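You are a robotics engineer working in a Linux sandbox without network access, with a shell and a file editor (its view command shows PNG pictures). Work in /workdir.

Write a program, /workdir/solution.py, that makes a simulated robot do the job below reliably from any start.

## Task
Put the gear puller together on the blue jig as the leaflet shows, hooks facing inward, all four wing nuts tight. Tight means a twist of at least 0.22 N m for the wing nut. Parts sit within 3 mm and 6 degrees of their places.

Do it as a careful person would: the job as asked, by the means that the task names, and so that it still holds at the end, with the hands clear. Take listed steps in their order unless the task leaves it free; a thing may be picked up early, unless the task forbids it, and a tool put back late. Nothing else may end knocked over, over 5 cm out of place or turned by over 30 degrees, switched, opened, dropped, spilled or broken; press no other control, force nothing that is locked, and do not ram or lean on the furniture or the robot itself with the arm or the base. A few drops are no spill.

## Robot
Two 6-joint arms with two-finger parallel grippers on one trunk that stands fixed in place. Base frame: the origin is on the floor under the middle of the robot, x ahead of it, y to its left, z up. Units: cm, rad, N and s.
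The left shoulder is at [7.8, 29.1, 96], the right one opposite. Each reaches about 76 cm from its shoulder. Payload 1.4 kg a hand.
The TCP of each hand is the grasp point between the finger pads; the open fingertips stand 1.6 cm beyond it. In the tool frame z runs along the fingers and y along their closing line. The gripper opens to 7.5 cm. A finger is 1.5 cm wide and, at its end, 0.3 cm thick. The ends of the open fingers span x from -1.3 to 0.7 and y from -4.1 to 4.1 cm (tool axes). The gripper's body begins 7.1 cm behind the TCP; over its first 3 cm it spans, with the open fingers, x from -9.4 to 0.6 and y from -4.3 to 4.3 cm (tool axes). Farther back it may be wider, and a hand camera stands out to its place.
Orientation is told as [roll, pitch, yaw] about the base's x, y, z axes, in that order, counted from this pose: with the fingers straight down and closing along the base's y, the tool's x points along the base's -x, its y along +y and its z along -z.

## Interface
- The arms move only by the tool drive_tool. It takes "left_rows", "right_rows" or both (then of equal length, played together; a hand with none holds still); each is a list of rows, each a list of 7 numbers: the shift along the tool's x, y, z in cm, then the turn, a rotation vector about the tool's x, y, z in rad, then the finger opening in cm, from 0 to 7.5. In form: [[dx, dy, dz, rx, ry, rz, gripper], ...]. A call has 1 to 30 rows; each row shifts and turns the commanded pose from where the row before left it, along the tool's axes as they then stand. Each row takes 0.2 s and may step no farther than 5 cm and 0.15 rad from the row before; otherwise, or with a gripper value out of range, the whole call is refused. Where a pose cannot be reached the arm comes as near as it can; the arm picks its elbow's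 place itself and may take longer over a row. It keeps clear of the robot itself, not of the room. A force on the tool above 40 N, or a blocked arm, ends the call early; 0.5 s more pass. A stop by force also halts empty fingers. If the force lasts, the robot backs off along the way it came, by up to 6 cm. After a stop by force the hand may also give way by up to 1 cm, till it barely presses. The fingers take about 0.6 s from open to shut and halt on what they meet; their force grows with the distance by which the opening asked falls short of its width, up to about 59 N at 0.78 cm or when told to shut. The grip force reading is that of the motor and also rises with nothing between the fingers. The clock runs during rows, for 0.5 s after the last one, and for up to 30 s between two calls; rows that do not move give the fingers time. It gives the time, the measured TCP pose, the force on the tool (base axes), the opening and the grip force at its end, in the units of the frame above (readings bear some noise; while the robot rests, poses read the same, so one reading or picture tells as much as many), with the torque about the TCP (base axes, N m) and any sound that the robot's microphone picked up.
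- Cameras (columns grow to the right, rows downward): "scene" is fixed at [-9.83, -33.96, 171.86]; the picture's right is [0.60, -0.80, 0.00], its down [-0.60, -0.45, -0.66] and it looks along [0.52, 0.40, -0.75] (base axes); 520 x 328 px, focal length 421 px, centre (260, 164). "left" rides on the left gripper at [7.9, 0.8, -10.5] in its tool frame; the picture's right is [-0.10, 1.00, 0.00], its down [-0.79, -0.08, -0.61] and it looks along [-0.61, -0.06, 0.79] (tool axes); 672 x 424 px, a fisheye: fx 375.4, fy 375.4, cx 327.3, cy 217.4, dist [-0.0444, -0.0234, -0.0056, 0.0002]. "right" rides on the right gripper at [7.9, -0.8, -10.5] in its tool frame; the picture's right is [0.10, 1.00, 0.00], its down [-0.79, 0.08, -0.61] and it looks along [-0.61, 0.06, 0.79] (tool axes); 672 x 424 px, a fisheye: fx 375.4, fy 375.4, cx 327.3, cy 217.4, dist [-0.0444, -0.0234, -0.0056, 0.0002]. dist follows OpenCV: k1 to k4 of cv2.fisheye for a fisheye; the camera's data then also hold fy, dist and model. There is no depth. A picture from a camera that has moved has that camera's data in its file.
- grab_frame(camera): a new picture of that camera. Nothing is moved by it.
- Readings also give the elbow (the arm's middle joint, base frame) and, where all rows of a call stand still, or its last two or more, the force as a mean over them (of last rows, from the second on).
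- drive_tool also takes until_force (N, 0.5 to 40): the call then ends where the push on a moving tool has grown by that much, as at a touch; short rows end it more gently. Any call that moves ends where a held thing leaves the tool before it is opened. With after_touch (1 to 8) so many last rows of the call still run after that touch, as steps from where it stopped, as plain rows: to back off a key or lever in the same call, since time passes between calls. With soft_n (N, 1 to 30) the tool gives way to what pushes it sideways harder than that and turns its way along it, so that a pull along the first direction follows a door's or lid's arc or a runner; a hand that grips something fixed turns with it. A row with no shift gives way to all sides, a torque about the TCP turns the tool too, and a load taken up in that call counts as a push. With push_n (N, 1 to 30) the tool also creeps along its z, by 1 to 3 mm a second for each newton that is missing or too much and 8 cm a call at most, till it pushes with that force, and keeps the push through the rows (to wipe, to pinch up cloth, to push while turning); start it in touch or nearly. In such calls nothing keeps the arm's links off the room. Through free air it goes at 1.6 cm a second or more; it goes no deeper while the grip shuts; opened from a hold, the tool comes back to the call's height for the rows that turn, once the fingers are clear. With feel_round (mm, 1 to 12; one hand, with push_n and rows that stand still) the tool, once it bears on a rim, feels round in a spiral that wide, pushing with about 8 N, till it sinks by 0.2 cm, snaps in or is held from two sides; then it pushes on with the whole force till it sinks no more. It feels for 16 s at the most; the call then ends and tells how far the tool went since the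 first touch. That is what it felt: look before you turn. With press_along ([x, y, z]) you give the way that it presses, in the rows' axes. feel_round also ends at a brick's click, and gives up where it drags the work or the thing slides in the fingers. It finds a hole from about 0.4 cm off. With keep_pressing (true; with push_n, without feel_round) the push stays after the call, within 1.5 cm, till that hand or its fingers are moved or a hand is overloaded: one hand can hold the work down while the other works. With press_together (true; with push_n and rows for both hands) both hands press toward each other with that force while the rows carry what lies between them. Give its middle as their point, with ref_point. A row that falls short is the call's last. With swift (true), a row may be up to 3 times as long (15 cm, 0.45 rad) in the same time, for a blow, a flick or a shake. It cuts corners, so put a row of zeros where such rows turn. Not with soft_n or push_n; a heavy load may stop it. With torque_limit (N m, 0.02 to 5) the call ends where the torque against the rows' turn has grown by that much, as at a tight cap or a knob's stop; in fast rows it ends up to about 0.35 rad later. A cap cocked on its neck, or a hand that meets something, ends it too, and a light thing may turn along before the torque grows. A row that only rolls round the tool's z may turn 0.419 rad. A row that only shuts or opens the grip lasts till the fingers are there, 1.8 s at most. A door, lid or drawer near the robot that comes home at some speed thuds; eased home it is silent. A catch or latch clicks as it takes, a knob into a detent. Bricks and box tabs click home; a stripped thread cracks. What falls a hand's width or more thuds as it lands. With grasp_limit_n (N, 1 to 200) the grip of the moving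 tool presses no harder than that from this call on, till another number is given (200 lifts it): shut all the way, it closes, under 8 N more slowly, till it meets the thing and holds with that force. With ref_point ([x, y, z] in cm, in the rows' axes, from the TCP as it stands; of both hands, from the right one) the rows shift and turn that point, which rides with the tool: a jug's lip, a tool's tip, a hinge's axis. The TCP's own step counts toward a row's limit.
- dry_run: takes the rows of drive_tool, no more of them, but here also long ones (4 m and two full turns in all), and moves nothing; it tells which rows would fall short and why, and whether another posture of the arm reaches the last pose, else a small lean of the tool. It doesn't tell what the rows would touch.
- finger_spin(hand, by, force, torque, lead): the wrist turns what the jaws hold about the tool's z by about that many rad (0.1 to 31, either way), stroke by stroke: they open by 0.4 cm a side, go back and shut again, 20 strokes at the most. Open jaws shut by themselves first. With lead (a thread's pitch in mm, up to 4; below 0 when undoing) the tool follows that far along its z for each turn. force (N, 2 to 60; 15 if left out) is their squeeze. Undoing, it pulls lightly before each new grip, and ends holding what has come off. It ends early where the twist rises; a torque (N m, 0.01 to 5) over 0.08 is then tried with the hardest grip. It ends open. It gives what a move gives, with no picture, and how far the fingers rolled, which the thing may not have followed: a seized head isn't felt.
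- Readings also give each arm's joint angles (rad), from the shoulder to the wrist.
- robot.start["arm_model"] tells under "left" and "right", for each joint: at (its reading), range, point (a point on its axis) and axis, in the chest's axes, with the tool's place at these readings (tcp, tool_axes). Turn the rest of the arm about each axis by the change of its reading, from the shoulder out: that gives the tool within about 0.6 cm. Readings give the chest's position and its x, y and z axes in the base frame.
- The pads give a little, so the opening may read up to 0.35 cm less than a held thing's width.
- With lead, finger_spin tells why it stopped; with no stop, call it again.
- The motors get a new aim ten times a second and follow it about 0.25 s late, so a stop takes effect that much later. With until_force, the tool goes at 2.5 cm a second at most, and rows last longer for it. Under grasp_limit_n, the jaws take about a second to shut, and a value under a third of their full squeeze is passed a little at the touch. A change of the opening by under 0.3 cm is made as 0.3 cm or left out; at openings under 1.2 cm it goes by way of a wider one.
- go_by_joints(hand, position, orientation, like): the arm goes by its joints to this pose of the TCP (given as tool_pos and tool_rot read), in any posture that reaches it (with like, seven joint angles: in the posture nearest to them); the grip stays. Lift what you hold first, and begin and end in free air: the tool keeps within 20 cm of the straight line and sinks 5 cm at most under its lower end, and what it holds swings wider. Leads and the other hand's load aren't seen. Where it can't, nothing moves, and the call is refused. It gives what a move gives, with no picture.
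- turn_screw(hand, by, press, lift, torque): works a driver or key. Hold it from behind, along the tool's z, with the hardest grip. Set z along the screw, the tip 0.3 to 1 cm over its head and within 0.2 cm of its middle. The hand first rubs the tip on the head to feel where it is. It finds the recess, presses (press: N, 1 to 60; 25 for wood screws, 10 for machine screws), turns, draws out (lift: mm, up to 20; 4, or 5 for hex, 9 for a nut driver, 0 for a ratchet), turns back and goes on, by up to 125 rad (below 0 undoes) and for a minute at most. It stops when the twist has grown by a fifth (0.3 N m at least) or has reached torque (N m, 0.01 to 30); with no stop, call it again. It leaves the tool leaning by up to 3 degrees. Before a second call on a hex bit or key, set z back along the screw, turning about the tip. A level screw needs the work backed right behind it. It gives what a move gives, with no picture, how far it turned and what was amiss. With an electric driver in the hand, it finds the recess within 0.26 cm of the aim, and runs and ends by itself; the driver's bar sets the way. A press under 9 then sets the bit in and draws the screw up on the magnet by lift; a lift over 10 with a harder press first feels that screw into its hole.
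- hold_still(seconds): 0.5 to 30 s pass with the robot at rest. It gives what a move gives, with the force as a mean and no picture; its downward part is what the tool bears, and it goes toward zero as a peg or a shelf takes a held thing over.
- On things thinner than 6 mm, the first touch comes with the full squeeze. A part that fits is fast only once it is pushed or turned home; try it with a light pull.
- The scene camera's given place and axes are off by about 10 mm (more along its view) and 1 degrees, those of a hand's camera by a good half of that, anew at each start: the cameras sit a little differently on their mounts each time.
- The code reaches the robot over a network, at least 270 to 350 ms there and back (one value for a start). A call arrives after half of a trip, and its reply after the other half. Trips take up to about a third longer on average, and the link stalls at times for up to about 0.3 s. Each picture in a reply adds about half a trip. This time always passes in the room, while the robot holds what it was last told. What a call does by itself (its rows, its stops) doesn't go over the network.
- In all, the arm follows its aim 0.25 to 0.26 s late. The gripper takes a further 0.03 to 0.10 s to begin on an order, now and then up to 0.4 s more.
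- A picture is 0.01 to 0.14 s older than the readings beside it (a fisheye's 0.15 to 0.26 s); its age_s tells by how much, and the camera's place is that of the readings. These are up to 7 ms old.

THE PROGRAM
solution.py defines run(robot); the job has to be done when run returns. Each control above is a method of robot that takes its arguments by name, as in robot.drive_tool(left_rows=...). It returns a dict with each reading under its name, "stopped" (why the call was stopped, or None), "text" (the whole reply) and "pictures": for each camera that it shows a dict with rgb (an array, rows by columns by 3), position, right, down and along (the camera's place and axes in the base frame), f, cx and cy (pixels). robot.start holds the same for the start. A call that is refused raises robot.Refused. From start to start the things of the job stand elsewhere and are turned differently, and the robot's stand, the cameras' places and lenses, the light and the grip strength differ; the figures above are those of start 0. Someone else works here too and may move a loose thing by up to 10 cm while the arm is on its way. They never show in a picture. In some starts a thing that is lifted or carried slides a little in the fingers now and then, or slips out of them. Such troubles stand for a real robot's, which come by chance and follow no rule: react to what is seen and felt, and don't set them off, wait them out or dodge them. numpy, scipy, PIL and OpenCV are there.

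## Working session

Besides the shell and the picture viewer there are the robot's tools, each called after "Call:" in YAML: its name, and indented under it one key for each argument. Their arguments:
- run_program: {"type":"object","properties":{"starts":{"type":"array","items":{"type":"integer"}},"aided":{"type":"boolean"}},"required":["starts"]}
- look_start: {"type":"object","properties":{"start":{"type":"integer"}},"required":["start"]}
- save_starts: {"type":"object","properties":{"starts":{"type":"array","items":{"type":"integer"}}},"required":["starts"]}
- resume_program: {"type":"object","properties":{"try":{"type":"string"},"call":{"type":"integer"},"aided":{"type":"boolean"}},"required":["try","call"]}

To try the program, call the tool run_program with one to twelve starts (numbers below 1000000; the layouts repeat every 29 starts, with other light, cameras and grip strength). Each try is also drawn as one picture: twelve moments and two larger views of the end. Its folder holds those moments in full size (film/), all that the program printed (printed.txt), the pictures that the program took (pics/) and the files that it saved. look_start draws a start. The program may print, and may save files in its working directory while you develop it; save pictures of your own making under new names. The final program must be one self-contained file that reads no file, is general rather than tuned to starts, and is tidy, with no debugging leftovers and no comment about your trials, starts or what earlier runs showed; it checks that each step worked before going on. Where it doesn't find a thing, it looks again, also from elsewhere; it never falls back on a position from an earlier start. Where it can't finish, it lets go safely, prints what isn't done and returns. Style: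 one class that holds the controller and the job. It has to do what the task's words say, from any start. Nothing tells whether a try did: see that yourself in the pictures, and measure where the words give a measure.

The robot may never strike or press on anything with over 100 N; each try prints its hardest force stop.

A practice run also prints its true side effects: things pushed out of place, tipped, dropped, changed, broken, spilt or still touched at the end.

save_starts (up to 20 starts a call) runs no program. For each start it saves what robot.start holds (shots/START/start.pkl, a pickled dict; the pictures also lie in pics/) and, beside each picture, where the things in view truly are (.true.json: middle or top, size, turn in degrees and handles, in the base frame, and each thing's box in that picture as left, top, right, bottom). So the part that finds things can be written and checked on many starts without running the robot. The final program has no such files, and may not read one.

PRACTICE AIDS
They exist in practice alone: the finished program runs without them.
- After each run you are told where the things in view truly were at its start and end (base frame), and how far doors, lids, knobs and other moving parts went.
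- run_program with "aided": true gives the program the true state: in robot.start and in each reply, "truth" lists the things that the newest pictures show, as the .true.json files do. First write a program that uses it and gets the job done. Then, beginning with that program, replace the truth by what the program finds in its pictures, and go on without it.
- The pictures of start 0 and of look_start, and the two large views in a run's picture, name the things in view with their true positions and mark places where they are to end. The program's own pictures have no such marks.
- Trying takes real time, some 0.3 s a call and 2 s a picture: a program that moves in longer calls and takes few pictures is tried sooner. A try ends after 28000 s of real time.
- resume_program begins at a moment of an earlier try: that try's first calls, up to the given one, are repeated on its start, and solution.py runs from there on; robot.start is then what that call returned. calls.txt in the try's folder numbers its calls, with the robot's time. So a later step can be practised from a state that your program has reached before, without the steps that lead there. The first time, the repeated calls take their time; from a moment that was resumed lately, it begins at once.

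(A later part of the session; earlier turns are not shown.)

```bash
cd /workdir; cat src/a_geom.py src/b_shapes.py src/c_arm.py
```

```text
"""Assembles the gear puller on its jig.  Lengths are in cm, angles in rad."""
from contextlib import suppress
from functools import cache, reduce
from itertools import compress, product, takewhile
from types import SimpleNamespace

import cv2
import numpy as np
from scipy import ndimage
from scipy.spatial import cKDTree
from scipy.spatial.transform import Rotation

X, Y, Z = np.eye(3)


class Item(SimpleNamespace):
    """A plain record."""
    __eq__, __ne__, __hash__ = object.__eq__, object.__ne__, object.__hash__


# ---------------------------------------------------------------- frames

def turn(vector):
    """Rotation matrix of a rotation vector."""
    return cv2.Rodrigues(np.asarray(vector, float))[0]


def rotvec(matrix):
    return Rotation.from_matrix(matrix).as_rotvec()


def frame(place=(0, 0, 0), axes=np.eye(3)):
    pose = np.eye(4)
    pose[:3, :3], pose[:3, 3] = axes, place
    return pose


def level(x, y, z, yaw=0.0):
    return frame((x, y, z), turn(Z * yaw))


def inverse(pose):
    return frame(-pose[:3, :3].T @ pose[:3, 3], pose[:3, :3].T)


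def carry(pose, points):
    """Points given in a frame, in the axes that the frame is given in; for many frames, the points of each."""
    if pose.ndim > 2:
        return points @ np.swapaxes(pose[..., :3, :3], -1, -2) + pose[..., None, :3, 3]
    return np.asarray(points, float) @ pose[:3, :3].T + pose[:3, 3]


def nudge(step):
    return frame(step[:3], turn(step[3:]))


def gap(start, end):
    """Shift and turn that lead from one pose to another, in the first one's axes."""
    relative = inverse(start) @ end
    return np.r_[relative[:3, 3], rotvec(relative[:3, :3])]


def heading(pose):
    return np.arctan2(pose[1, 0], pose[0, 0])


def wrap(angle, period=2 * np.pi):
    return (angle + period / 2) % period - period / 2


def unit(vectors):
    return vectors / (np.linalg.norm(vectors, axis=-1, keepdims=True) + 1e-12)


# ---------------------------------------------------------------- solids

def ring(radius, x=0.0, y=0.0, corners=28, start=0.0):
    angles = start + np.arange(corners) * 2 * np.pi / corners
    return np.c_[x + radius * np.cos(angles), y + radius * np.sin(angles)]


def hexagon(across_flats, x=0.0, y=0.0):
    """A hexagon with two of its flats facing along x."""
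    return ring(across_flats / np.sqrt(3), x, y, 6, np.pi / 6)


def rounded(length, width, radius=0.0, x=0.0, y=0.0):
    """A rectangle with round corners."""
    points = []
    for k, (sx, sy) in enumerate([(1, 1), (-1, 1), (-1, -1), (1, -1)]):
        for a in (k + np.linspace(0, 1, 7 if radius else 1)) * np.pi / 2:
            point = (x + sx * (length / 2 - radius) + radius * np.cos(a),
                     y + sy * (width / 2 - radius) + radius * np.sin(a))
            if not points or np.hypot(*np.subtract(point, points[-1])) > 1e-6:
                points.append(point)
    return np.array(points[:-1] if np.allclose(points[0], points[-1]) else points)


def prism(outline, low, high, holes=(), pose=np.eye(4), step=0.2, foot=True, top=True, taper=1.0):
    """An extruded outline: points along its edges, each with the two faces that meet there."""
    edges = []
    corners = carry(pose, np.vstack([np.c_[outline, np.full(len(outline), low)], np.c_[outline * taper, np.full(len(outline), high)]]))
    for loop, outward, scale in [(outline, 1, taper)] + [(hole, -1, 1.0) for hole in holes]:
        under = np.c_[loop, np.full(len(loop), low)]
        over = np.c_[np.multiply(loop, scale), np.full(len(loop), high)]
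        along, rising = np.roll(under, -1, 0) - under, over - under
        walls = unit(np.cross(along, rising)) * np.sign(np.cross(under, along)[:, 2].sum()) * outward
        for corner, side, up, wall, before in zip(under, along, rising, walls, np.roll(walls, 1, 0)):
            edges.append((corner + up, side * scale, wall, Z, top))
            edges.append((corner, side, wall, -Z, foot))
            edges.append((corner, up, wall, before, wall @ before < 0.75))
    rows = []
    for start, side, one, other, sharp in edges:
        length = np.linalg.norm(side)
        count = max(1, round(length / step))
        for t in (np.arange(count) + 0.5) / count:
            rows.append(np.r_[carry(pose, start + t * side), pose[:3, :3] @ side / length,
                              pose[:3, :3] @ one, pose[:3, :3] @ other, sharp, length / count])
    outline = np.multiply(outline, min(taper, 1))
    corner, far = outline.min(0), outline.max(0)
    inside = np.zeros(np.ceil((far - corner)[::-1] * 25).astype(int) + 1, np.uint8)
    cv2.fillPoly(inside, [np.round((np.asarray(loop) - corner) * 25).astype(np.int32) for loop in [outline, *holes]], 1)
    inside = cv2.erode(inside, np.ones((3, 3), np.uint8), borderValue=0)
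    cells = (np.argwhere(inside[::7, ::7])[:, ::-1] * 7 / 25 + corner)[:400 if inside.size < 60000 else 0]
    faces = carry(pose, np.c_[np.tile(cells, (2, 1)), np.repeat([low, high], len(cells))])
    return Item(edges=np.array(rows), faces=faces, corners=corners, into=inverse(pose), inside=inside.astype(bool),
                low=np.r_[corner, low + 0.03], high=np.r_[far, high - 0.03])


def placed(part, pose):
    """A prism that is moved to a pose."""
    ways = (part.edges[:, 3:12].reshape(-1, 3) @ pose[:3, :3].T).reshape(-1, 9)
    return Item(**dict(vars(part), edges=np.c_[carry(pose, part.edges[:, :3]), ways, part.edges[:, 12:]], faces=carry(pose, part.faces),
                       corners=carry(pose, part.corners), into=part.into @ inverse(pose)))


def thin(points, spacing):
    return points[np.unique(np.floor(points / spacing + 0.37), axis=0, return_index=True)[1]]


def solid(*prisms):
    edges = np.vstack([part.edges for part in prisms])
    balls = [(*part.corners.mean(0), np.linalg.norm(part.corners - part.corners.mean(0), axis=1).max()) for part in prisms]
    return Item(prisms=prisms, balls=np.array(balls), points=edges[:, :3], along=edges[:, 3:6], one=edges[:, 6:9], other=edges[:, 9:12],
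                sharp=edges[:, 12] > 0, length=edges[:, 13], radius=np.linalg.norm(edges[:, :3], axis=1).max(),
                cloud=thin(np.vstack([edges[:, :3], *[part.faces for part in prisms]]), 0.15))


def hidden(points, eye, things):
    """Which points lie behind or inside one of the things, given as (solid, pose)."""
    covered = np.zeros(len(points), bool)
    if not len(points):
        return covered
    middle = points.mean(0)
    sight, size = unit(eye - middle), np.linalg.norm(points - middle, axis=1).max()
    for shape, pose in things:
        apart = np.linalg.norm(np.cross(carry(pose, shape.balls[:, :3]) - middle, sight), axis=1)
        back = inverse(pose)
        for part in compress(shape.prisms, apart < shape.balls[:, 3] + size):
            into = part.into @ back
            start = carry(into, points)
            way = carry(into, eye) - start
            way[np.abs(way) < 1e-9] = 1e-9
            a, b = (part.low - start) / way, (part.high - start) / way
            enter, leave = np.maximum(np.minimum(a, b).max(1), 0), np.minimum(np.maximum(a, b).min(1), 1)
            k = np.flatnonzero((enter < leave) & ~covered)
            if len(k):
                t = enter[k, None] + (leave - enter)[k, None] * np.linspace(0.02, 0.98, 8)
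                cell = np.round((start[k, None, :2] + t[..., None] * way[k, None, :2] - part.low[:2]) * 25).astype(int)
                covered[k] = part.inside[cell[..., 1], cell[..., 0]].any(1)
    return covered


# ---------------------------------------------------------------- pictures

def project(lens, points):
    """Pixels of points given in the camera's axes."""
    x, y, z = np.moveaxis(points, -1, 0)
    r = np.hypot(x, y) + 1e-9
    angle = np.minimum(np.arctan2(r, z), 1.35)
    scale = lens.f * angle * np.polyval([*lens.dist[::-1], 1], angle ** 2) / r
    return np.stack([lens.cx + scale * x, lens.cy + scale * y], -1)


def rays(lens, pixels):
    """Unit directions, in the camera's axes, of pixels."""
    flat = (np.asarray(pixels, float) - (lens.cx, lens.cy)) / lens.f
    r = np.linalg.norm(flat, axis=-1, keepdims=True) + 1e-9
    angles = np.linspace(0, 1.35, 400)
    angle = np.interp(r, angles * np.polyval(np.r_[lens.dist[::-1], 1], angles ** 2), angles)
    return np.concatenate([flat / r * np.sin(angle), np.cos(angle)], -1)


def pixels_of(view, points):
    return project(view.lens, carry(inverse(view.pose), points))


def ground(view, pixels, height):
    """Where the rays of pixels meet a level plane."""
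    way = rays(view.lens, pixels) @ view.pose[:3, :3].T
    return view.pose[:3, 3] + way * ((height - view.pose[2, 3]) / np.minimum(way[..., 2:], -1e-3))


def sample(image, pixels, mode=cv2.INTER_LINEAR):
    """Values of an image at any array of pixels; zero outside it."""
    flat = pixels.reshape(-1, 2).astype(np.float32)
    padded = np.zeros((-(-max(len(flat), 1) // 1024) * 1024, 2), np.float32)
    padded[:len(flat)] = flat
    values = cv2.remap(image, padded.reshape(-1, 1024, 2), None, mode)
    return values.reshape(-1, *image.shape[2:])[:len(flat)].reshape(pixels.shape[:-1] + image.shape[2:])


def colours(view):
    return cv2.GaussianBlur(view.rgb.astype(np.float32), (0, 0), 0.7) * view.white


def make_view(picture, pose):
    """A picture with its lens, its pose and the layers that edges are sought in."""
    lens = Item(f=picture['f'], cx=picture['cx'], cy=picture['cy'], dist=np.array(picture['dist']))
    view = Item(lens=lens, pose=pose, rgb=picture['rgb'], white=np.float32(1))
    red, green, blue = np.moveaxis(colours(view), -1, 0)
    grey = (red + green + blue) / 3
    layers = np.dstack([grey, cv2.GaussianBlur(red - blue, (0, 0), 0.6), cv2.GaussianBlur(green - (red + blue) / 2, (0, 0), 0.6)])
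    view.layers, view.usable = np.int16(32 * layers), np.zeros(grey.shape, np.uint8)
    view.usable[4:-4, 4:-4] = 1
    rows, columns = np.indices(grey.shape)
    view.usable[np.hypot(columns - lens.cx, rows - lens.cy) > 0.93 * lens.f] = 0
    return view


def outline(view, shape, pose, others=()):
    """Which of a shape's edge points show in a view."""
    eye = view.pose[:3, 3]
    sight = carry(inverse(pose), eye) - shape.points
    one, other = np.sum(sight * shape.one, 1) > 0, np.sum(sight * shape.other, 1) > 0
    k = np.flatnonzero((one != other) | (one & shape.sharp))
    k = k[sample(view.usable, pixels_of(view, carry(pose, shape.points[k])), cv2.INTER_NEAREST) > 0]
    return k[~hidden(carry(pose, shape.points[k]), eye, [(shape, pose), *others])]


def paint(mask, view, corners, value, border=0):
    """Paints the picture of a convex body, widened by a border of pixels."""
    corners = np.vstack([corners, (corners[:, None] + corners[::len(corners) // 9 + 1]).reshape(-1, 3) / 2])
    hull = cv2.convexHull(np.round(pixels_of(view, corners)).astype(np.int32))
    cv2.fillPoly(mask, [hull], value)
    cv2.polylines(mask, [hull], True, value, 2 * border + 1)


def across(view, points, along):
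    """Pixels of edge points, the normals there, and how many pixels a cm of edge covers."""
    at = pixels_of(view, points)
    tangent = (pixels_of(view, points + 0.01 * along) - at) * 100
    scale = np.linalg.norm(tangent, axis=-1)
    return at, np.stack([tangent[..., 1], -tangent[..., 0]], -1) / (scale[..., None] + 1e-9), scale


def contrast(view, at, normals, offsets):
    """Edge strength, from 0 to 1, at offsets along the normals."""
    places = at[..., None, :] + normals[..., None, :] * offsets[:, None]
    ahead, behind = (sample(view.layers, places + side * normals[..., None, :]) / np.float32(32) for side in (0.8, -0.8))
    change = np.linalg.norm(ahead - behind, axis=-1)
    return change / (change + 5 + 0.05 * (ahead[..., 0] + behind[..., 0])), change


def edge_offsets(view, points, along, reach):
    """Seeks the picture's edge across each edge point: pixels, normals, pixels per cm, offsets and strengths."""
    at, normals, scale = across(view, points, along)
    offsets = np.arange(-reach - 0.5, reach + 0.6, 0.5)
    strength, change = contrast(view, at, normals, offsets)
    peaks = (change[:, 1:-1] >= change[:, :-2]) & (change[:, 1:-1] > change[:, 2:])
    merit = peaks * strength[:, 1:-1] * np.exp(-0.5 * (offsets[1:-1] / reach) ** 2)
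    k, best = np.arange(len(at)), merit.argmax(1) + 1
    before, top, after = change[k, best - 1], change[k, best], change[k, best + 1]
    found = offsets[best] + 0.25 * np.clip((before - after) / np.minimum(before - 2 * top + after, -1e-6), -1, 1)
    return at, normals, scale, found, (merit.max(1) > 0) * strength[k, best]


def settle(views, shape, pose, pivot, spread, others=(), reaches=(6, 4, 3, 2.5, 2.5)):
    """Moves a shape about a pivot frame till its edges lie on those of the pictures.

    spread tells how far the start may be off along and about the pivot's axes.  Gives the pose,
    how uncertain it is, and the share of the edges that the pictures confirm.
    """
    spread, offset, moved = np.maximum(spread, 1e-6), inverse(pivot) @ pose, pivot
    steps = [np.eye(4)] + [nudge(step) for step in np.eye(6) * 1e-3]
    for number, reach in enumerate(reaches):
        if number % 2 == 0:
            visible = [(view, k) for view in views if len(k := outline(view, shape, moved @ offset, others)) >= 8]
        if not visible:
            return Item(pose=pose, match=0.0)
        columns = []
        for view, k in visible:
            points = np.array([carry(moved @ step @ offset, shape.points[k]) for step in steps])
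            at, normals, scale, found, strength = edge_offsets(view, points[0], shape.along[k] @ (moved @ offset)[:3, :3].T, reach)
            slope = np.sum((pixels_of(view, points[1:]) - at) * normals, 2).T * 1e3 * spread
            columns.append((slope, found, strength, shape.length[k] * scale))
        slope, found, strength, span = map(np.concatenate, zip(*columns))
        prior, step = gap(pivot, moved) / spread, np.zeros(6)
        for width in (reach, 0.5 * reach, 0.3 * reach):
            weight = strength ** 2 * np.minimum(span, 6) / 4 / (1 + ((found - slope @ step) / width) ** 2) ** 2 / len(visible) ** 0.5
            normal = (slope.T * weight) @ slope + np.eye(6)
            step = np.linalg.solve(normal, (slope.T * weight) @ found - prior)
        moved = moved @ nudge(step * spread)
    confirmed = np.clip(strength * 2.5 - 0.4, 0, 1) * np.exp(-0.5 * (found - slope @ step) ** 2)
    return Item(pose=moved @ offset, match=float(confirmed @ span / span.sum()), doubt=np.linalg.inv(normal) * np.outer(spread, spread))


def slide(view, shape, pose, reach, others=(), count=1):
    """The shifts of a shape across the line of sight, up to reach pixels, that suit the picture best."""
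    k = outline(view, shape, pose, others)
    if len(k) < 8:
        return []
    k = k[np.unique(np.linspace(0, len(k) - 1, 220).astype(int))]
    points = carry(pose, shape.points[k])
    at, normals, scale = across(view, points, shape.along[k] @ pose[:3, :3].T)
    span = np.minimum(shape.length[k] * scale, 6)
< truncated lines 317-511 >
...how ill it suits."""
    return [Item(pose=level(*centre, np.radians(yaw)) @ frame(axes=turn(X * np.radians(lean))), width=width, cost=cost + abs(lean) / 8)
            for *centre, cost in centres for yaw in yaws for lean in leans]


# Of each kind of part: its shape, the ways that it rests, how far it may lean at rest, from what lean it falls upright,
# the turns that leave it alike, its mass in kg, its centre of mass, and where it is gripped and how far the fingers reach below that.
KINDS = {
    'bolt': Item(shape=bolt_shape(), count=4, rests=[STANDING, turn(Y * 1.69)], sway=0.1, topple=0.37, alike=spins(6),
                 mass=0.033, middle=(0, 0, 1.6), depths=(0.95, 0.48),
                 pinches=pinches([(0, 0, 2.5, 0), (0, 0, 3.2, 0.5)], range(0, 360, 15), 1.0) + pinches([(0, 0, 2, -8)], (90, 270), 4.1, (83, -83))),
    'link': Item(shape=solid(prism(rounded(9.4, 2.4, 1.2), 0, 0.5, [ring(0.53, 3.5), ring(0.53, -3.5)])),
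                 count=4, rests=[STANDING], sway=0.08, topple=0, alike=spins(2), mass=0.08, middle=(0, 0, 0.25), depths=(0.45, 0.21),
                 pinches=pinches([(0, 0, 0.25, 0), (0.7, 0, 0.25, 0.6), (-0.7, 0, 0.25, 0.6)], (0, 180), 2.4)),
    'washer': Item(shape=solid(prism(ring(1.1), 0, 0.22, [ring(0.56)], step=0.15)),
                   count=4, rests=[STANDING], sway=0.3, topple=0, alike=spins(24), mass=0.005, middle=(0, 0, 0.1), depths=(0.5, 0.28, 0.08),
                   pinches=pinches([(0, 0, 0.11, 0)], range(0, 360, 15), 2.2)),
    'nut': Item(shape=nut_shape(), count=4, rests=[STANDING, turn(X * 2.13)], sway=0.2, topple=0.77, alike=spins(2),
                mass=0.03, middle=(0, 0, 0.75), depths=(0.5, 0.3),
                pinches=pinches([(0, 0, 0.65, 0)], (0, 180), 1.88) + pinches([(0, 0, 0.65, 0.5)], (20, 160, 200, 340), 1.88)
                + pinches([(0, 0, 0.65, 1.5)], (40, 140, 220, 320), 1.88) + pinches([(0, 0, 1.6, 2.5)], (90, 270), 4.28)
                + pinches([(1.7, 0, 1.7, 8), (-1.7, 0, 1.7, 8)], (0, 180), 0.35)),
    'jaw': Item(shape=jaw_shape(), count=2, rests=[STANDING, FLIP[:3, :3]], sway=0.1, topple=0, alike=spins(1),
                mass=0.28, middle=(0, -4.8, 0), depths=(0.46, 0.28, 0.15),
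                pinches=pinches([(0.17, y, 0, 0.4 * abs(y + 4.6)) for y in (-4.6, -3.7, -5.6, -6.6, -7.6)], (90, 270), 1.75)
                + pinches([(0, 0.05, 0, 9)], (90, 270), 2.59) + pinches([(0.16, 2, 0, 12)], (84, 264), 1.95)
                + pinches([(0.17, -4.6, 0, 7)], (90, 270), 1.94, (11, -11)) + pinches([(-1.85, -12.85, 0, 15)], (-6.6, 173.4), 0.85)),
    'yoke': Item(shape=yoke_shape(), count=1, rests=[STANDING], sway=0.3, topple=0, alike=[np.eye(4), FLIP],
                 mass=0.5, middle=(0, -1.2, 0), depths=(0.95, 0.55, 0.3),
                 pinches=pinches([(0, -3.5, 0, 0), (0, -4.5, 0, 1.5), (0, 3.3, 0, 3)], (90, 270), 1.31, range(-40, 41, 8))),
}


def seats():
    """The leaflet's steps in order, far side first: what goes where on the jig, and how far above that it first touches."""
    bars = [(np.add(one, other) / 2, np.arctan2(*np.subtract(one, other)[::-1])) for one, other in (POCKETS[:2], POCKETS[2:])]
    steps = [('bolt', level(x, y, 0.56), 0.61) for x, y in POCKETS]
    steps += [('link', level(*middle, 1.19, yaw), 3.35) for middle, yaw in bars]
    steps += [('yoke', level(0, POCKETS[1][1], 2.3), 2.8)]
    steps += [('jaw', level(*POCKETS[0], 2.31), 2.8), ('jaw', level(*POCKETS[3], 2.31) @ FLIP, 2.8)]
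    steps += [('link', level(*middle, 2.9, yaw), 1.65) for middle, yaw in bars]
    steps += [('washer', level(x, y, 3.4), 1.15) for x, y in POCKETS]
    steps += [('nut', level(x, y, 3.62), 0.92) for x, y in POCKETS]
    return [Item(kind=kind, pose=pose, drop=drop, part=None, tight=False) for kind, pose, drop in steps]


# ---------------------------------------------------------------- the hand

TIP, FRONT = 1.55, 0.58
FINGER = np.array([(-6.4, -10.5, 2.55), (-4.5, -9.7, 2.15), (-3.0, -5.0, 1.65), (-1.0, -2.45, 0.98), (TIP, -0.48, 0.33)])  # z, back, thickness
LENS = np.array([7.9, 0, -10.5])
DOWN = np.diag([-1.0, 1.0, -1.0])


def hand_gap(points, width, opening):
    """How far points, in the tool's axes, lie from the hand while its fingers move between two openings."""
    x, y, z = points[..., 0], np.abs(points[..., 1]), points[..., 2]
    back, thick = np.interp(z, FINGER[:, 0], FINGER[:, 1]), np.interp(z, FINGER[:, 0], FINGER[:, 2])
    slant = np.where((z < -3) & (z > -4.5), 0.3, 0.7)
    fingers = reduce(np.maximum, [x - FRONT, (back - x) * slant, width / 2 - y, (y - opening / 2 - thick) * 0.95, z - TIP, -7 - z])
    body = reduce(np.maximum, [x - 1.0, -10.6 - x, y - np.maximum(5.2, opening / 2 + 2.6), z + 6.3, -11 - z])
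    return np.minimum(np.minimum(fingers, body), np.linalg.norm(points - LENS, axis=-1) - 2.3)


def finger_corners(opening, side):
    """The four corners of each cross-section of a finger."""
    return np.array([[(x, side * (opening / 2 + y), z) for x in (FRONT, back) for y in (0, thick)] for z, back, thick in FINGER])


# Points on the hand and wrist: place, the radius to keep clear round it, and how it moves with the opening.
HAND = np.array([(*corner, 0.3 * (corner[2] < 0), side / 2) for side in (1, -1) for corner in finger_corners(0, side).reshape(-1, 3)]
                + [(*corner, 0.3, 0) for corner in product((1.0, -4.8, -10.6), (-5.2, 0, 5.2), (-6.3, -10.5))]
                + [(*LENS, 2.6, 0), (4, 0, -12, 1.8, 0)] + [(-4.4, 0, z, 4.8, 0) for z in (-13, -17, -21)])


def hand_points(tools, opening):
    return carry(tools, HAND[:, :3] + np.multiply.outer(opening, HAND[:, 4])[..., None] * Y)


@cache
def grips_of(kind):
    """All ways to hold a kind of part: the tool's poses in the part's axes, the widths and the costs."""
    kind, found = KINDS[kind], []
    cloud, zs = thin(kind.shape.cloud, 0.25), np.linspace(-2, TIP, 143)
    pad = np.vstack([np.c_[np.interp(zs, FINGER[:, 0], FINGER[:, 1]), 0 * zs, zs], np.c_[0 * zs + FRONT, 0 * zs, zs],
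                     np.linspace((FINGER[-1, 1], 0, TIP), (FRONT, 0, TIP), 40)])
    for rest, pinch, tilt, (rank, depth) in product(kind.rests, kind.pinches, np.radians(range(-45, 56, 5)), enumerate(kind.depths)):
        line, axes = pinch.pose[:3, 1], turn(-Y * tilt) @ DOWN
        if abs(rest[2] @ line) > (0.15 if kind.topple else 0.7):
            continue
        along = unit(np.cross(line, rest[2]))
        points = pad @ axes.T
        level_there = points[:, 2].min() + depth
        chord = points[points[:, 2] < level_there, 0]
        tool = frame(pinch.pose[:3, 3], np.c_[along, line, np.cross(along, line)]) @ frame((-(chord.min() + chord.max()) / 2, 0, -level_there), axes)
        if hand_gap(carry(inverse(tool), cloud), pinch.width + 0.35, pinch.width + 0.35).min() > -0.02:
            found.append((tool, pinch.width, pinch.cost + 0.8 * rank))
    tools, widths, costs = map(np.array, zip(*found))
    return Item(tools=tools, widths=widths, costs=costs)


def over_ground(kind, axes):
    """Which grips keep the hand above the level ground that a part, turned so, rests on."""
    grips = grips_of(kind)
    tools = frame(-Z * (KINDS[kind].shape.cloud @ axes[2]).min(), axes) @ grips.tools
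    return ((hand_points(tools, grips.widths + 1)[..., 2] - HAND[:, 3]).min(1) > 0) & (tools[:, 2, 2] < -0.55)


FINGER_SHAPE = solid(
    prism(np.vstack([FINGER[:, [2, 0]] + (0.04, 0.03), (-0.04, TIP + 0.03), (-0.04, -6.4)]), -0.5, FRONT + 0.04,
          pose=frame(axes=np.array([Y, Z, X]).T)),
    prism(np.vstack([FINGER[:, [1, 0]], (FRONT, TIP), (FRONT, -6.4)]), -0.35, 0.06, pose=UPRIGHT))


def middle_of(part):
    return carry(part.pose, KINDS[part.kind].middle)


def fingers_in(view):
    return [(FINGER_SHAPE, view.tool @ frame(Y * side * view.opening / 2, np.diag([1, side, 1]))) for side in (1, -1)]


def likeness(kind, pose, other):
    """By how far two poses of a part differ, but for turns that leave it alike."""
    points = KINDS[kind].shape.cloud[::25]
    return min(np.linalg.norm(carry(pose @ alike, points) - carry(other, points), axis=1).max() for alike in KINDS[kind].alike)


# ---------------------------------------------------------------- the arms

JOINTS = [0, 1, 3, 4, 5, 6]
HOME = np.array([0, 0, 1, 1, 1, 0]) * np.pi / 2
PARKED = np.array([-0.8, 0.0, 1.7, 1.25, 1.57, 0])
TAUT = 0.46                                             # the elbow's reading under which a stretched arm no longer follows
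FRICTION = np.array([8, 30, 20, 21, 22, 17]) * 1e-3     # by how much a link trails its aim
PLAY = np.array([2.7, 1.6, 0.6, 1.4, 2.7, 1.2]) * 1e-3  # by how much a link trails its motor
SCATTER = np.array([2.5, 5, 7, 4, 3.5, 3]) * 1e-3       # how uncertain a joint's small step is
PLINTH = np.array([(0, 0, 82.9), (17.4, 44, 3.6)])      # the middle and the half sizes of the room kept round the robot's plate
HULL = np.vstack([finger_corners(4, 1).reshape(-1, 3), finger_corners(4, -1).reshape(-1, 3),
                  list(product((0, -4.4, -8.6), (-5.6, 5.6), (-4.8, -8))), list(product((7.6, 9), (-1.2, 1.2), (-11.2, -12.6)))])
STIFFNESS = np.array([80, 80, 80, 10, 10, 10.0])        # N m per rad
DOUBT = np.r_[[0.04] * 6, [0.5] * 3, [0.01] * 3, [0.2] * 3, [0.01] * 3]   # joint zeros, camera mount, arm's foot


def picture_pose(picture):
    u, _, v = np.linalg.svd(np.array([picture['right'], picture['down'], picture['along']]).T)
    return frame(picture['position'], u @ v)


def tool_frame(place, angles):
    return frame(place, Rotation.from_euler('xyz', angles).as_matrix() @ DOWN)


def adjoint(pose):
    """Carries a small shift and turn from a frame's own axes into those that it is given in."""
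    axes = pose[:3, :3]
    return np.block([[axes, np.cross(pose[:3, 3], axes.T).T], [np.zeros((3, 3)), axes]])


def make_arm(name, start):
    """An arm's links as they stand with the upper arm up and the fingers down."""
    model = start['arm_model'][name]
    chest = np.round(start['chest position'], 1)
    pose, points, axes = np.eye(4), [], []
    for joint, home in zip(JOINTS, HOME):
        point, axis = np.array(model['point'][joint]) + chest, unit(np.array(model['axis'][joint]))
        points.append(carry(pose, point))
        axes.append(pose[:3, :3] @ axis)
        pose = pose @ frame(point) @ frame(axes=turn(axis * (home - model['at'][joint]))) @ frame(-point)
    points, tcp = np.array(points), carry(pose, np.array(model['tcp']) + chest)
    wrist = np.array([points[3, 0], points[0, 1], points[4, 2]])
    steps = np.diff([points[0], points[1], points[2], points[3], wrist, tcp], axis=0) * (1, 0, 1)
    tool = tool_frame(start[name + '_tool_pos'], start[name + '_tool_rot'])
    return Item(name=name, foot=points[0], steps=steps, signs=np.round(np.sum(axes * np.array([Z, Y, Y, Y, X, Z]), 1)),
                limits=np.array(model['range'])[JOINTS], mount=inverse(tool) @ picture_pose(start['pictures'][name]),
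                error=np.zeros(18), aim=None, grip=7.5, sag=np.array([0, -4, -5, 0, 0, 0]) * 1e-3, friction=FRICTION.copy(), held=None,
                white=None)


def forward(arm, joints, true=True):
    """The tool's pose at joint readings, truly or as the robot reckons it; with the joints' places and axes."""
    pose = frame(arm.foot) @ nudge(arm.error[12:] * true)
    angles = (joints + arm.error[:6] * true - HOME) * arm.signs
    points, axes = [], []
    for axis, angle, sign, step in zip((Z, Y, Y, Y, X, Z), angles, arm.signs, [*arm.steps[:4], np.zeros(3), arm.steps[4]]):
        points.append(pose[:3, 3])
        axes.append(pose[:3, :3] @ axis * sign)
        spin = turn(axis * angle)
        pose = pose @ frame(spin @ step, spin)
    return pose @ frame(axes=DOWN), np.array(points), np.array(axes)


def tool_at(arm, joints):
    return forward(arm, joints)[0]


def jacobian(arm, joints, point=None):
    """How a point on the tool moves and the tool turns with each joint, in the base's axes."""
    pose, points, axes = forward(arm, joints)
    return np.vstack([np.cross(axes, (pose[:3, 3] if point is None else point) - points).T, axes.T])


def reckoned(arm, joints):
    """The tool's poses, as the robot reckons them, at many joint readings."""
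    angles = (joints - HOME) * arm.signs
    pitches = np.cumsum(angles[:, :4] * (0, 1, 1, 1), 1)
    reach = np.exp(1j * pitches) @ (arm.steps[:4, 2] + 1j * arm.steps[:4, 0])
    axes = (Rotation.from_euler('ZYX', np.c_[angles[:, 0], pitches[:, 3], angles[:, 4]]) * Rotation.from_rotvec(angles[:, 5:] * Z)).as_matrix()
    poses = np.tile(np.eye(4), (len(joints), 1, 1))
    poses[:, :3, :3] = axes @ DOWN
    poses[:, :3, 3] = arm.foot + np.c_[reach.imag * np.cos(angles[:, 0]), reach.imag * np.sin(angles[:, 0]), reach.real] + axes @ arm.steps[4]
    return poses


def body_gap(arm, joints):
    """How far the hand stays outside the room that the robot keeps round its own plate and the arm's foot."""
    points = carry(reckoned(arm, joints), HULL)
    plate = np.max(np.abs(points - PLINTH[0]) - PLINTH[1], -1)
    foot = np.maximum(np.linalg.norm((points - arm.foot)[..., :2], axis=-1) - 7, points[..., 2] - 101)
    return np.minimum(plate, foot).min(-1)


def postures(arm, poses, margin):
    """The joint readings that put the tool truly at each of many poses; not a number where one is out of reach."""
    local = inverse(frame(arm.foot) @ nudge(arm.error[12:])) @ poses
    axes = local[..., :3, :3] * np.diag(DOWN)
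    wrist = local[..., :3, 3] - axes @ arm.steps[4]
    yaw = np.arctan2(wrist[..., 1], wrist[..., 0])
    flat = (axes[..., 0, :] + 1j * axes[..., 1, :]) * np.exp(-1j * yaw)[..., None]
    pitch = np.arctan2(flat[..., 2].real, axes[..., 2, 2])
    lean, roll = -np.arcsin(np.clip(flat[..., 2].imag, -1, 1)), np.arctan2(flat[..., 0].imag, flat[..., 1].imag)
    base, upper, lower, hand = arm.steps[:4, 2] + 1j * arm.steps[:4, 0]
    reach = wrist[..., 2] + 1j * np.hypot(wrist[..., 0], wrist[..., 1]) - hand * np.exp(1j * pitch) - base
    bend = np.arccos(np.clip((abs(reach) ** 2 - abs(upper) ** 2 - abs(lower) ** 2) / (2 * abs(upper * lower)), -1, 1))
    shoulder = np.angle(reach) - np.angle(abs(upper) + abs(lower) * np.exp(1j * bend)) - np.angle(upper)
    elbow = bend - np.angle(lower) + np.angle(upper)
    joints = np.stack([yaw, shoulder, elbow, pitch - shoulder - elbow, lean, roll], -1) * arm.signs + HOME - arm.error[:6]
    within = np.all((joints > arm.limits[:, 0] + margin) & (joints < arm.limits[:, 1] - margin), -1) & (joints[..., 2] > TAUT + margin)
    return np.where(within[..., None], joints, np.nan)


def solve(arm, pose, margin=0.07):
    joints = postures(arm, pose, margin)
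    return None if np.isnan(joints[0]) or pose[0, 3] < 38 and body_gap(arm, joints[None])[0] < 12 * margin - 0.7 else joints


def hand_pose(place, yaw, tilt=0.0, lean=0.0):
    """A tool pose: tilt swings the fingers forward about their closing line, lean swings them to the left."""
    return frame(place, turn(Z * yaw) @ turn(X * lean) @ turn(-Y * tilt) @ DOWN)
```

```bash
cd /workdir; sed -n 312,427p src/a_geom.py; sed -n 1,90p src/b_shapes.py
```

```text
        return []
    k = k[np.unique(np.linspace(0, len(k) - 1, 220).astype(int))]
    points = carry(pose, shape.points[k])
    at, normals, scale = across(view, points, shape.along[k] @ pose[:3, :3].T)
    span = np.minimum(shape.length[k] * scale, 6)
    middle = points.mean(0)
    sight = middle - view.pose[:3, 3]
    sideways = unit(np.cross(sight, view.pose[:3, 1]))
    ways = np.array([sideways, unit(np.cross(sight, sideways))]) * np.linalg.norm(sight) / view.lens.f
    flow = np.stack([pixels_of(view, points + way) - at for way in ways])
    steps = np.arange(-reach, reach + 0.1, 1.5)
    grid = np.stack(np.meshgrid(steps, steps, indexing='ij'), -1)
    strength = contrast(view, at + np.einsum('abk,knc->abnc', grid, flow), normals, np.zeros(1))[0][..., 0]
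    score = strength @ span / span.sum()
    tops = np.argwhere(score == ndimage.maximum_filter(score, 5))
    tops = tops[np.argsort(-score[tuple(tops.T)])[:count]]
    return [frame(grid[a, b] @ ways) for a, b in tops]


def refit(views, shape, pose, pivot, spread, others, reach, turns):
    """The best fit of a lying shape that may be turned, and shifted by up to reach pixels of the first view."""
    fits = [Item(pose=pose, match=0.0)]
    for angle in turns:
        start = level(*pivot, angle) @ frame(-pivot) @ pose
        for shift in slide(views[0], shape, start, reach, others, 2):
            place = ground(views[0], pixels_of(views[0], pivot + shift[:3, 3]), pivot[2])
            fits.append(settle(views, shape, frame(place - pivot) @ start, frame(place), spread, others, (4, 3, 3, 2.5, 2.5)))
    return max(fits, key=lambda fit: fit.match)


# ---------------------------------------------------------------- the table from above

CELL = 0.4
CELLS = np.stack(np.meshgrid(np.arange(10, 95, CELL), np.arange(-95, 105, CELL), indexing='ij'), -1)


def cell_of(points):
    """The index of the cells under points."""
    index = np.round((points[..., :2] - CELLS[0, 0]) / CELL).astype(int)
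    return tuple(np.moveaxis(np.clip(index, 0, np.subtract(CELLS.shape[:2], 1)), -1, 0))


def disc(radius):
    return (np.hypot(*np.ogrid[-int(radius):int(radius) + 1, -int(radius):int(radius) + 1]) <= radius).astype(np.uint8)


def gather(views, verdicts, points, prior=1e-3):
    """The mean of the views' verdicts, which are pairs of pictures of a value and its weight, at points."""
    total, count = 0, prior
    for view, verdict in zip(views, verdicts):
        value, weight = np.moveaxis(sample(verdict, pixels_of(view, points)), -1, 0)
        weight = weight / (1 + (np.linalg.norm(points - view.pose[:3, 3], axis=-1) / 45) ** 6)
        total, count = total + weight * value, count + weight
    return (total / count).astype(np.float32)


def floor_plan(views, height, test):
    """The mean verdict of a colour test on each cell of a level plane."""
    verdicts = (np.dstack([test(colours(view)), view.usable]).astype(np.float32) for view in views)
    return gather(views, verdicts, np.dstack([CELLS, np.broadcast_to(height, CELLS.shape[:2])]))


def inside(pose, size, places=CELLS):
    """Which places lie over or under a level rectangle."""
    return np.all(np.abs((places[..., :2] - pose[:2, 3]) @ pose[:2, :2]) < np.divide(size, 2), -1)


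def best_patch(verdict, size, height):
    """The level pose of the rectangle whose verdict stands out most from that around it, and by how much."""
    options, cells = [], np.moveaxis(np.mgrid[-60:61, -60:61], 0, -1) * CELL
    for yaw in np.radians(range(-24, 25, 2)):
        core, wider = (inside(level(0, 0, 0, yaw), np.add(size, more), cells) for more in (0, 4))
        kernel = core / core.sum() - 0.5 * (wider & ~core) / (wider & ~core).sum()
        score = cv2.filter2D(verdict.astype(np.float32), -1, kernel, borderType=cv2.BORDER_CONSTANT)
        top = np.unravel_index(score.argmax(), score.shape)
        options.append((level(*CELLS[top], height, yaw), score[top] - 0.02 * abs(yaw)))
    return max(options, key=lambda option: option[1])


def best_line(verdict):
    """A level pose on the line, running about along y, over which a verdict adds up to most."""
    options = []
    for yaw in np.radians(np.arange(-12, 12.1, 0.5)):
        sums = np.bincount(np.round(CELLS @ (np.cos(yaw), np.sin(yaw)) / CELL + 100).astype(int).ravel(), verdict.ravel())
        sums = ndimage.gaussian_filter1d(sums, 1)
        options.append((level(0, 0, 0, yaw) @ frame(X * (sums.argmax() - 100) * CELL), sums.max()))
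    return max(options, key=lambda option: option[1])[0]


def tint(rgb):
    """About -0.4 on wood, 0 on steel, 0.7 on the jig's blue and below -1 on the yoke's red."""
    return np.log(rgb + 2) @ np.float32([-1.4, 1, 0.4])


def brightness(rgb):
    return np.log(rgb.mean(-1) + 2)


def paleness(rgb):
    """Higher on the boards' light, yellow wood than on the table."""
    return np.log(rgb + 2) @ np.float32([-0.35, 1.1, -0.6])


def yellowness(rgb):
    """Higher on brass than on wood."""
    return np.log(rgb + 2) @ np.float32([0, 1, -1])


def usual(measure, plain):
    """The median of a measure over the plain pixels round each pixel."""
    middle = np.median(measure[plain]) if plain.any() else measure.mean()
    return middle + cv2.medianBlur(np.uint8(np.clip(128.5 + 160 * (measure - middle) * plain, 0, 255)), 51) / 160 - 0.8


def jig_colour(rgb):
    return np.interp(tint(rgb), (-0.2, -0.1, 0.3, 0.4), (-0.6, 0, 0, 1)) - 0.4 * (rgb.min(-1) > 170)


# ---------------------------------------------------------------- the things of the job

TABLE, BOARD, PLATE = 74.0, 74.9, 75.0
PITCH = 0.15
OVER_WINGS = 3.1        # by how much the fingers rise to pass over a nut's wings
TIGHT = 0.3             # the twist, in N m, from which a nut counts as tight with a margin
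NOTCH = np.pi / 12      # the step in which a nut's turns are planned
DETOUR = 3.0            # what it costs to put a part down on the way, in the units that plans are weighed in
JIG_SIZE, BOARD_SIZE = (21.17, 28.95), (31, 24)
POCKETS = [(7.8, 0.12), (4.0, 6.0), (-4.0, 6.0), (-7.8, 0.12)]
ALONG_Y = frame(axes=turn(-X * np.pi / 2))
UPRIGHT = frame(axes=turn(X * np.pi / 2))
STANDING = np.eye(3)
FLIP = frame(axes=turn(Y * np.pi))


def bulk(part):
    """A prism that only hides things."""
    part.edges = part.edges[:0]
    return part


def jig_shape():
    """The jig, from the middle of its plate's top: y runs from the hooks' end to the yoke's."""
    parts = [prism(rounded(*JIG_SIZE, 0.8), -0.9, 0, step=0.6)]
    for x, y in POCKETS:
        parts += [prism(ring(1.405, x, y), 0, 1.17, [hexagon(1.74, x, y)], step=0.25), bulk(prism(ring(1.2, x, y), 0, 0.55))]
    for side in (1, -1):
        parts.append(prism(rounded(3.98, 1.6, 0, 8 * side, -10), 0, 1.76, step=0.3))
        for k in (1, -1):
            parts.append(prism(ring(0.29, 8 * side + 1.4 * k, -10, 10), 1.76, 2.53))
            parts.append(prism(ring(0.41, 9.39 * side, 13.3 * k, 12), 0, 0.1, foot=False))
    parts.append(bulk(prism(rounded(8.6, 1.6, 0, 0, -12.6), -0.1, 0)))
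    return solid(*parts, *[prism(rounded(1.99, 1.19, 0, 0, y), 0, 1.65, step=0.3) for y in (10, -4)])


def board_shape(strips, height):
    return solid(prism(rounded(*BOARD_SIZE), -0.9, 0, step=0.6),
                 *[prism(rounded(length, width, 0, x, y), 0, height, step=0.3) for length, width, x, y in strips])


BOARDS = {'rack': board_shape([(0.88, 22, x, 0) for x in (7.2, 11.6, -6.2)], 0.78),
          'board': board_shape([(1.7, 1.7, 4, 4.5), (1.7, 1.7, 12.8, 4.4), (1.7, 1.7, 8.4, -5.5)], 1.3)}
SLOTS = [(kind, level(x, y, 0.78)) for kind, x in (('link', 9.4), ('washer', -6.2)) for y in (8.7, 2.9, -2.9, -8.7)]


def bolt_shape():
    return solid(prism(hexagon(1.69), 0, 0.6, step=0.15), prism(ring(0.5, corners=20), 0.6, 2.62, step=0.15),
                 prism(ring(0.5, corners=20), 2.62, 3.97, foot=False, step=0.15))


def nut_shape():
    wing = np.array([(0.95, 0.05), (2.12, 1.3), (2.15, 1.88), (1.9, 2.16), (1.52, 2.09), (0.77, 1.04)])
    return solid(prism(ring(0.94), 0, 1.0, [ring(0.53, corners=20)], step=0.15),
                 *[prism(wing * (side, 1), -0.175, 0.175, pose=UPRIGHT, step=0.15) for side in (1, -1)])


def jaw_shape():
    """A jaw from the middle of its hole: the shank runs along -y and the hook points along -x."""
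    edge = [(-2.5, -12.9), (-2.56, -12.55), (-1.05, -12.45), (-0.71, -11.9), (-0.7, -3.15), (-1.3, 0.05), (-0.32, 3.47),
            (-0.08, 3.8), (0.22, 3.9), (0.63, 3.83), (0.97, 3.48), (1.29, 0.05), (1.06, -3.1), (1.05, -12.4), (0.63, -13.29),
            (-0.25, -13.59)]
    return solid(prism(np.array(edge), -0.58, 0.58, [ring(0.545)], step=0.25))


def yoke_shape():
    """The yoke from between its holes: the spindle's tip points along -y."""
    angles = np.linspace(-1.42, 1.42, 12)
    ear = np.vstack([(1.5, -1.58), np.c_[4 + 1.195 * np.cos(angles), 1.195 * np.sin(angles)], (1.5, 1.58)])
    return solid(*[prism(ear * (side, 1), -0.55, 0.55, [ring(0.535, 4 * side)]) for side in (1, -1)],
                 prism(ring(1.695), -1.82, 1.82, pose=ALONG_Y, taper=0.875),
                 prism(ring(0.655, corners=16), -11.95, 5.25, pose=ALONG_Y, step=0.3),
                 prism(ring(0.0655, corners=16), -12.85, -11.95, pose=ALONG_Y, taper=10),
                 prism(hexagon(1.61), 5.25, 6.95, pose=ALONG_Y))


def spins(count):
    return [level(0, 0, 0, 2 * np.pi * k / count) for k in range(count)]


def pinches(centres, yaws, width, leans=(0,)):
    """Places to grip: a frame whose y is the closing line, the width there and how ill it suits."""
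    return [Item(pose=level(*centre, np.radians(yaw)) @ frame(axes=turn(X * np.radians(lean))), width=width, cost=cost + abs(lean) / 8)
            for *centre, cost in centres for yaw in yaws for lean in leans]


# Of each kind of part: its shape, the ways that it rests, how far it may lean at rest, from what lean it falls upright,
# the turns that leave it alike, its mass in kg, its centre of mass, and where it is gripped and how far the fingers reach below that.
```

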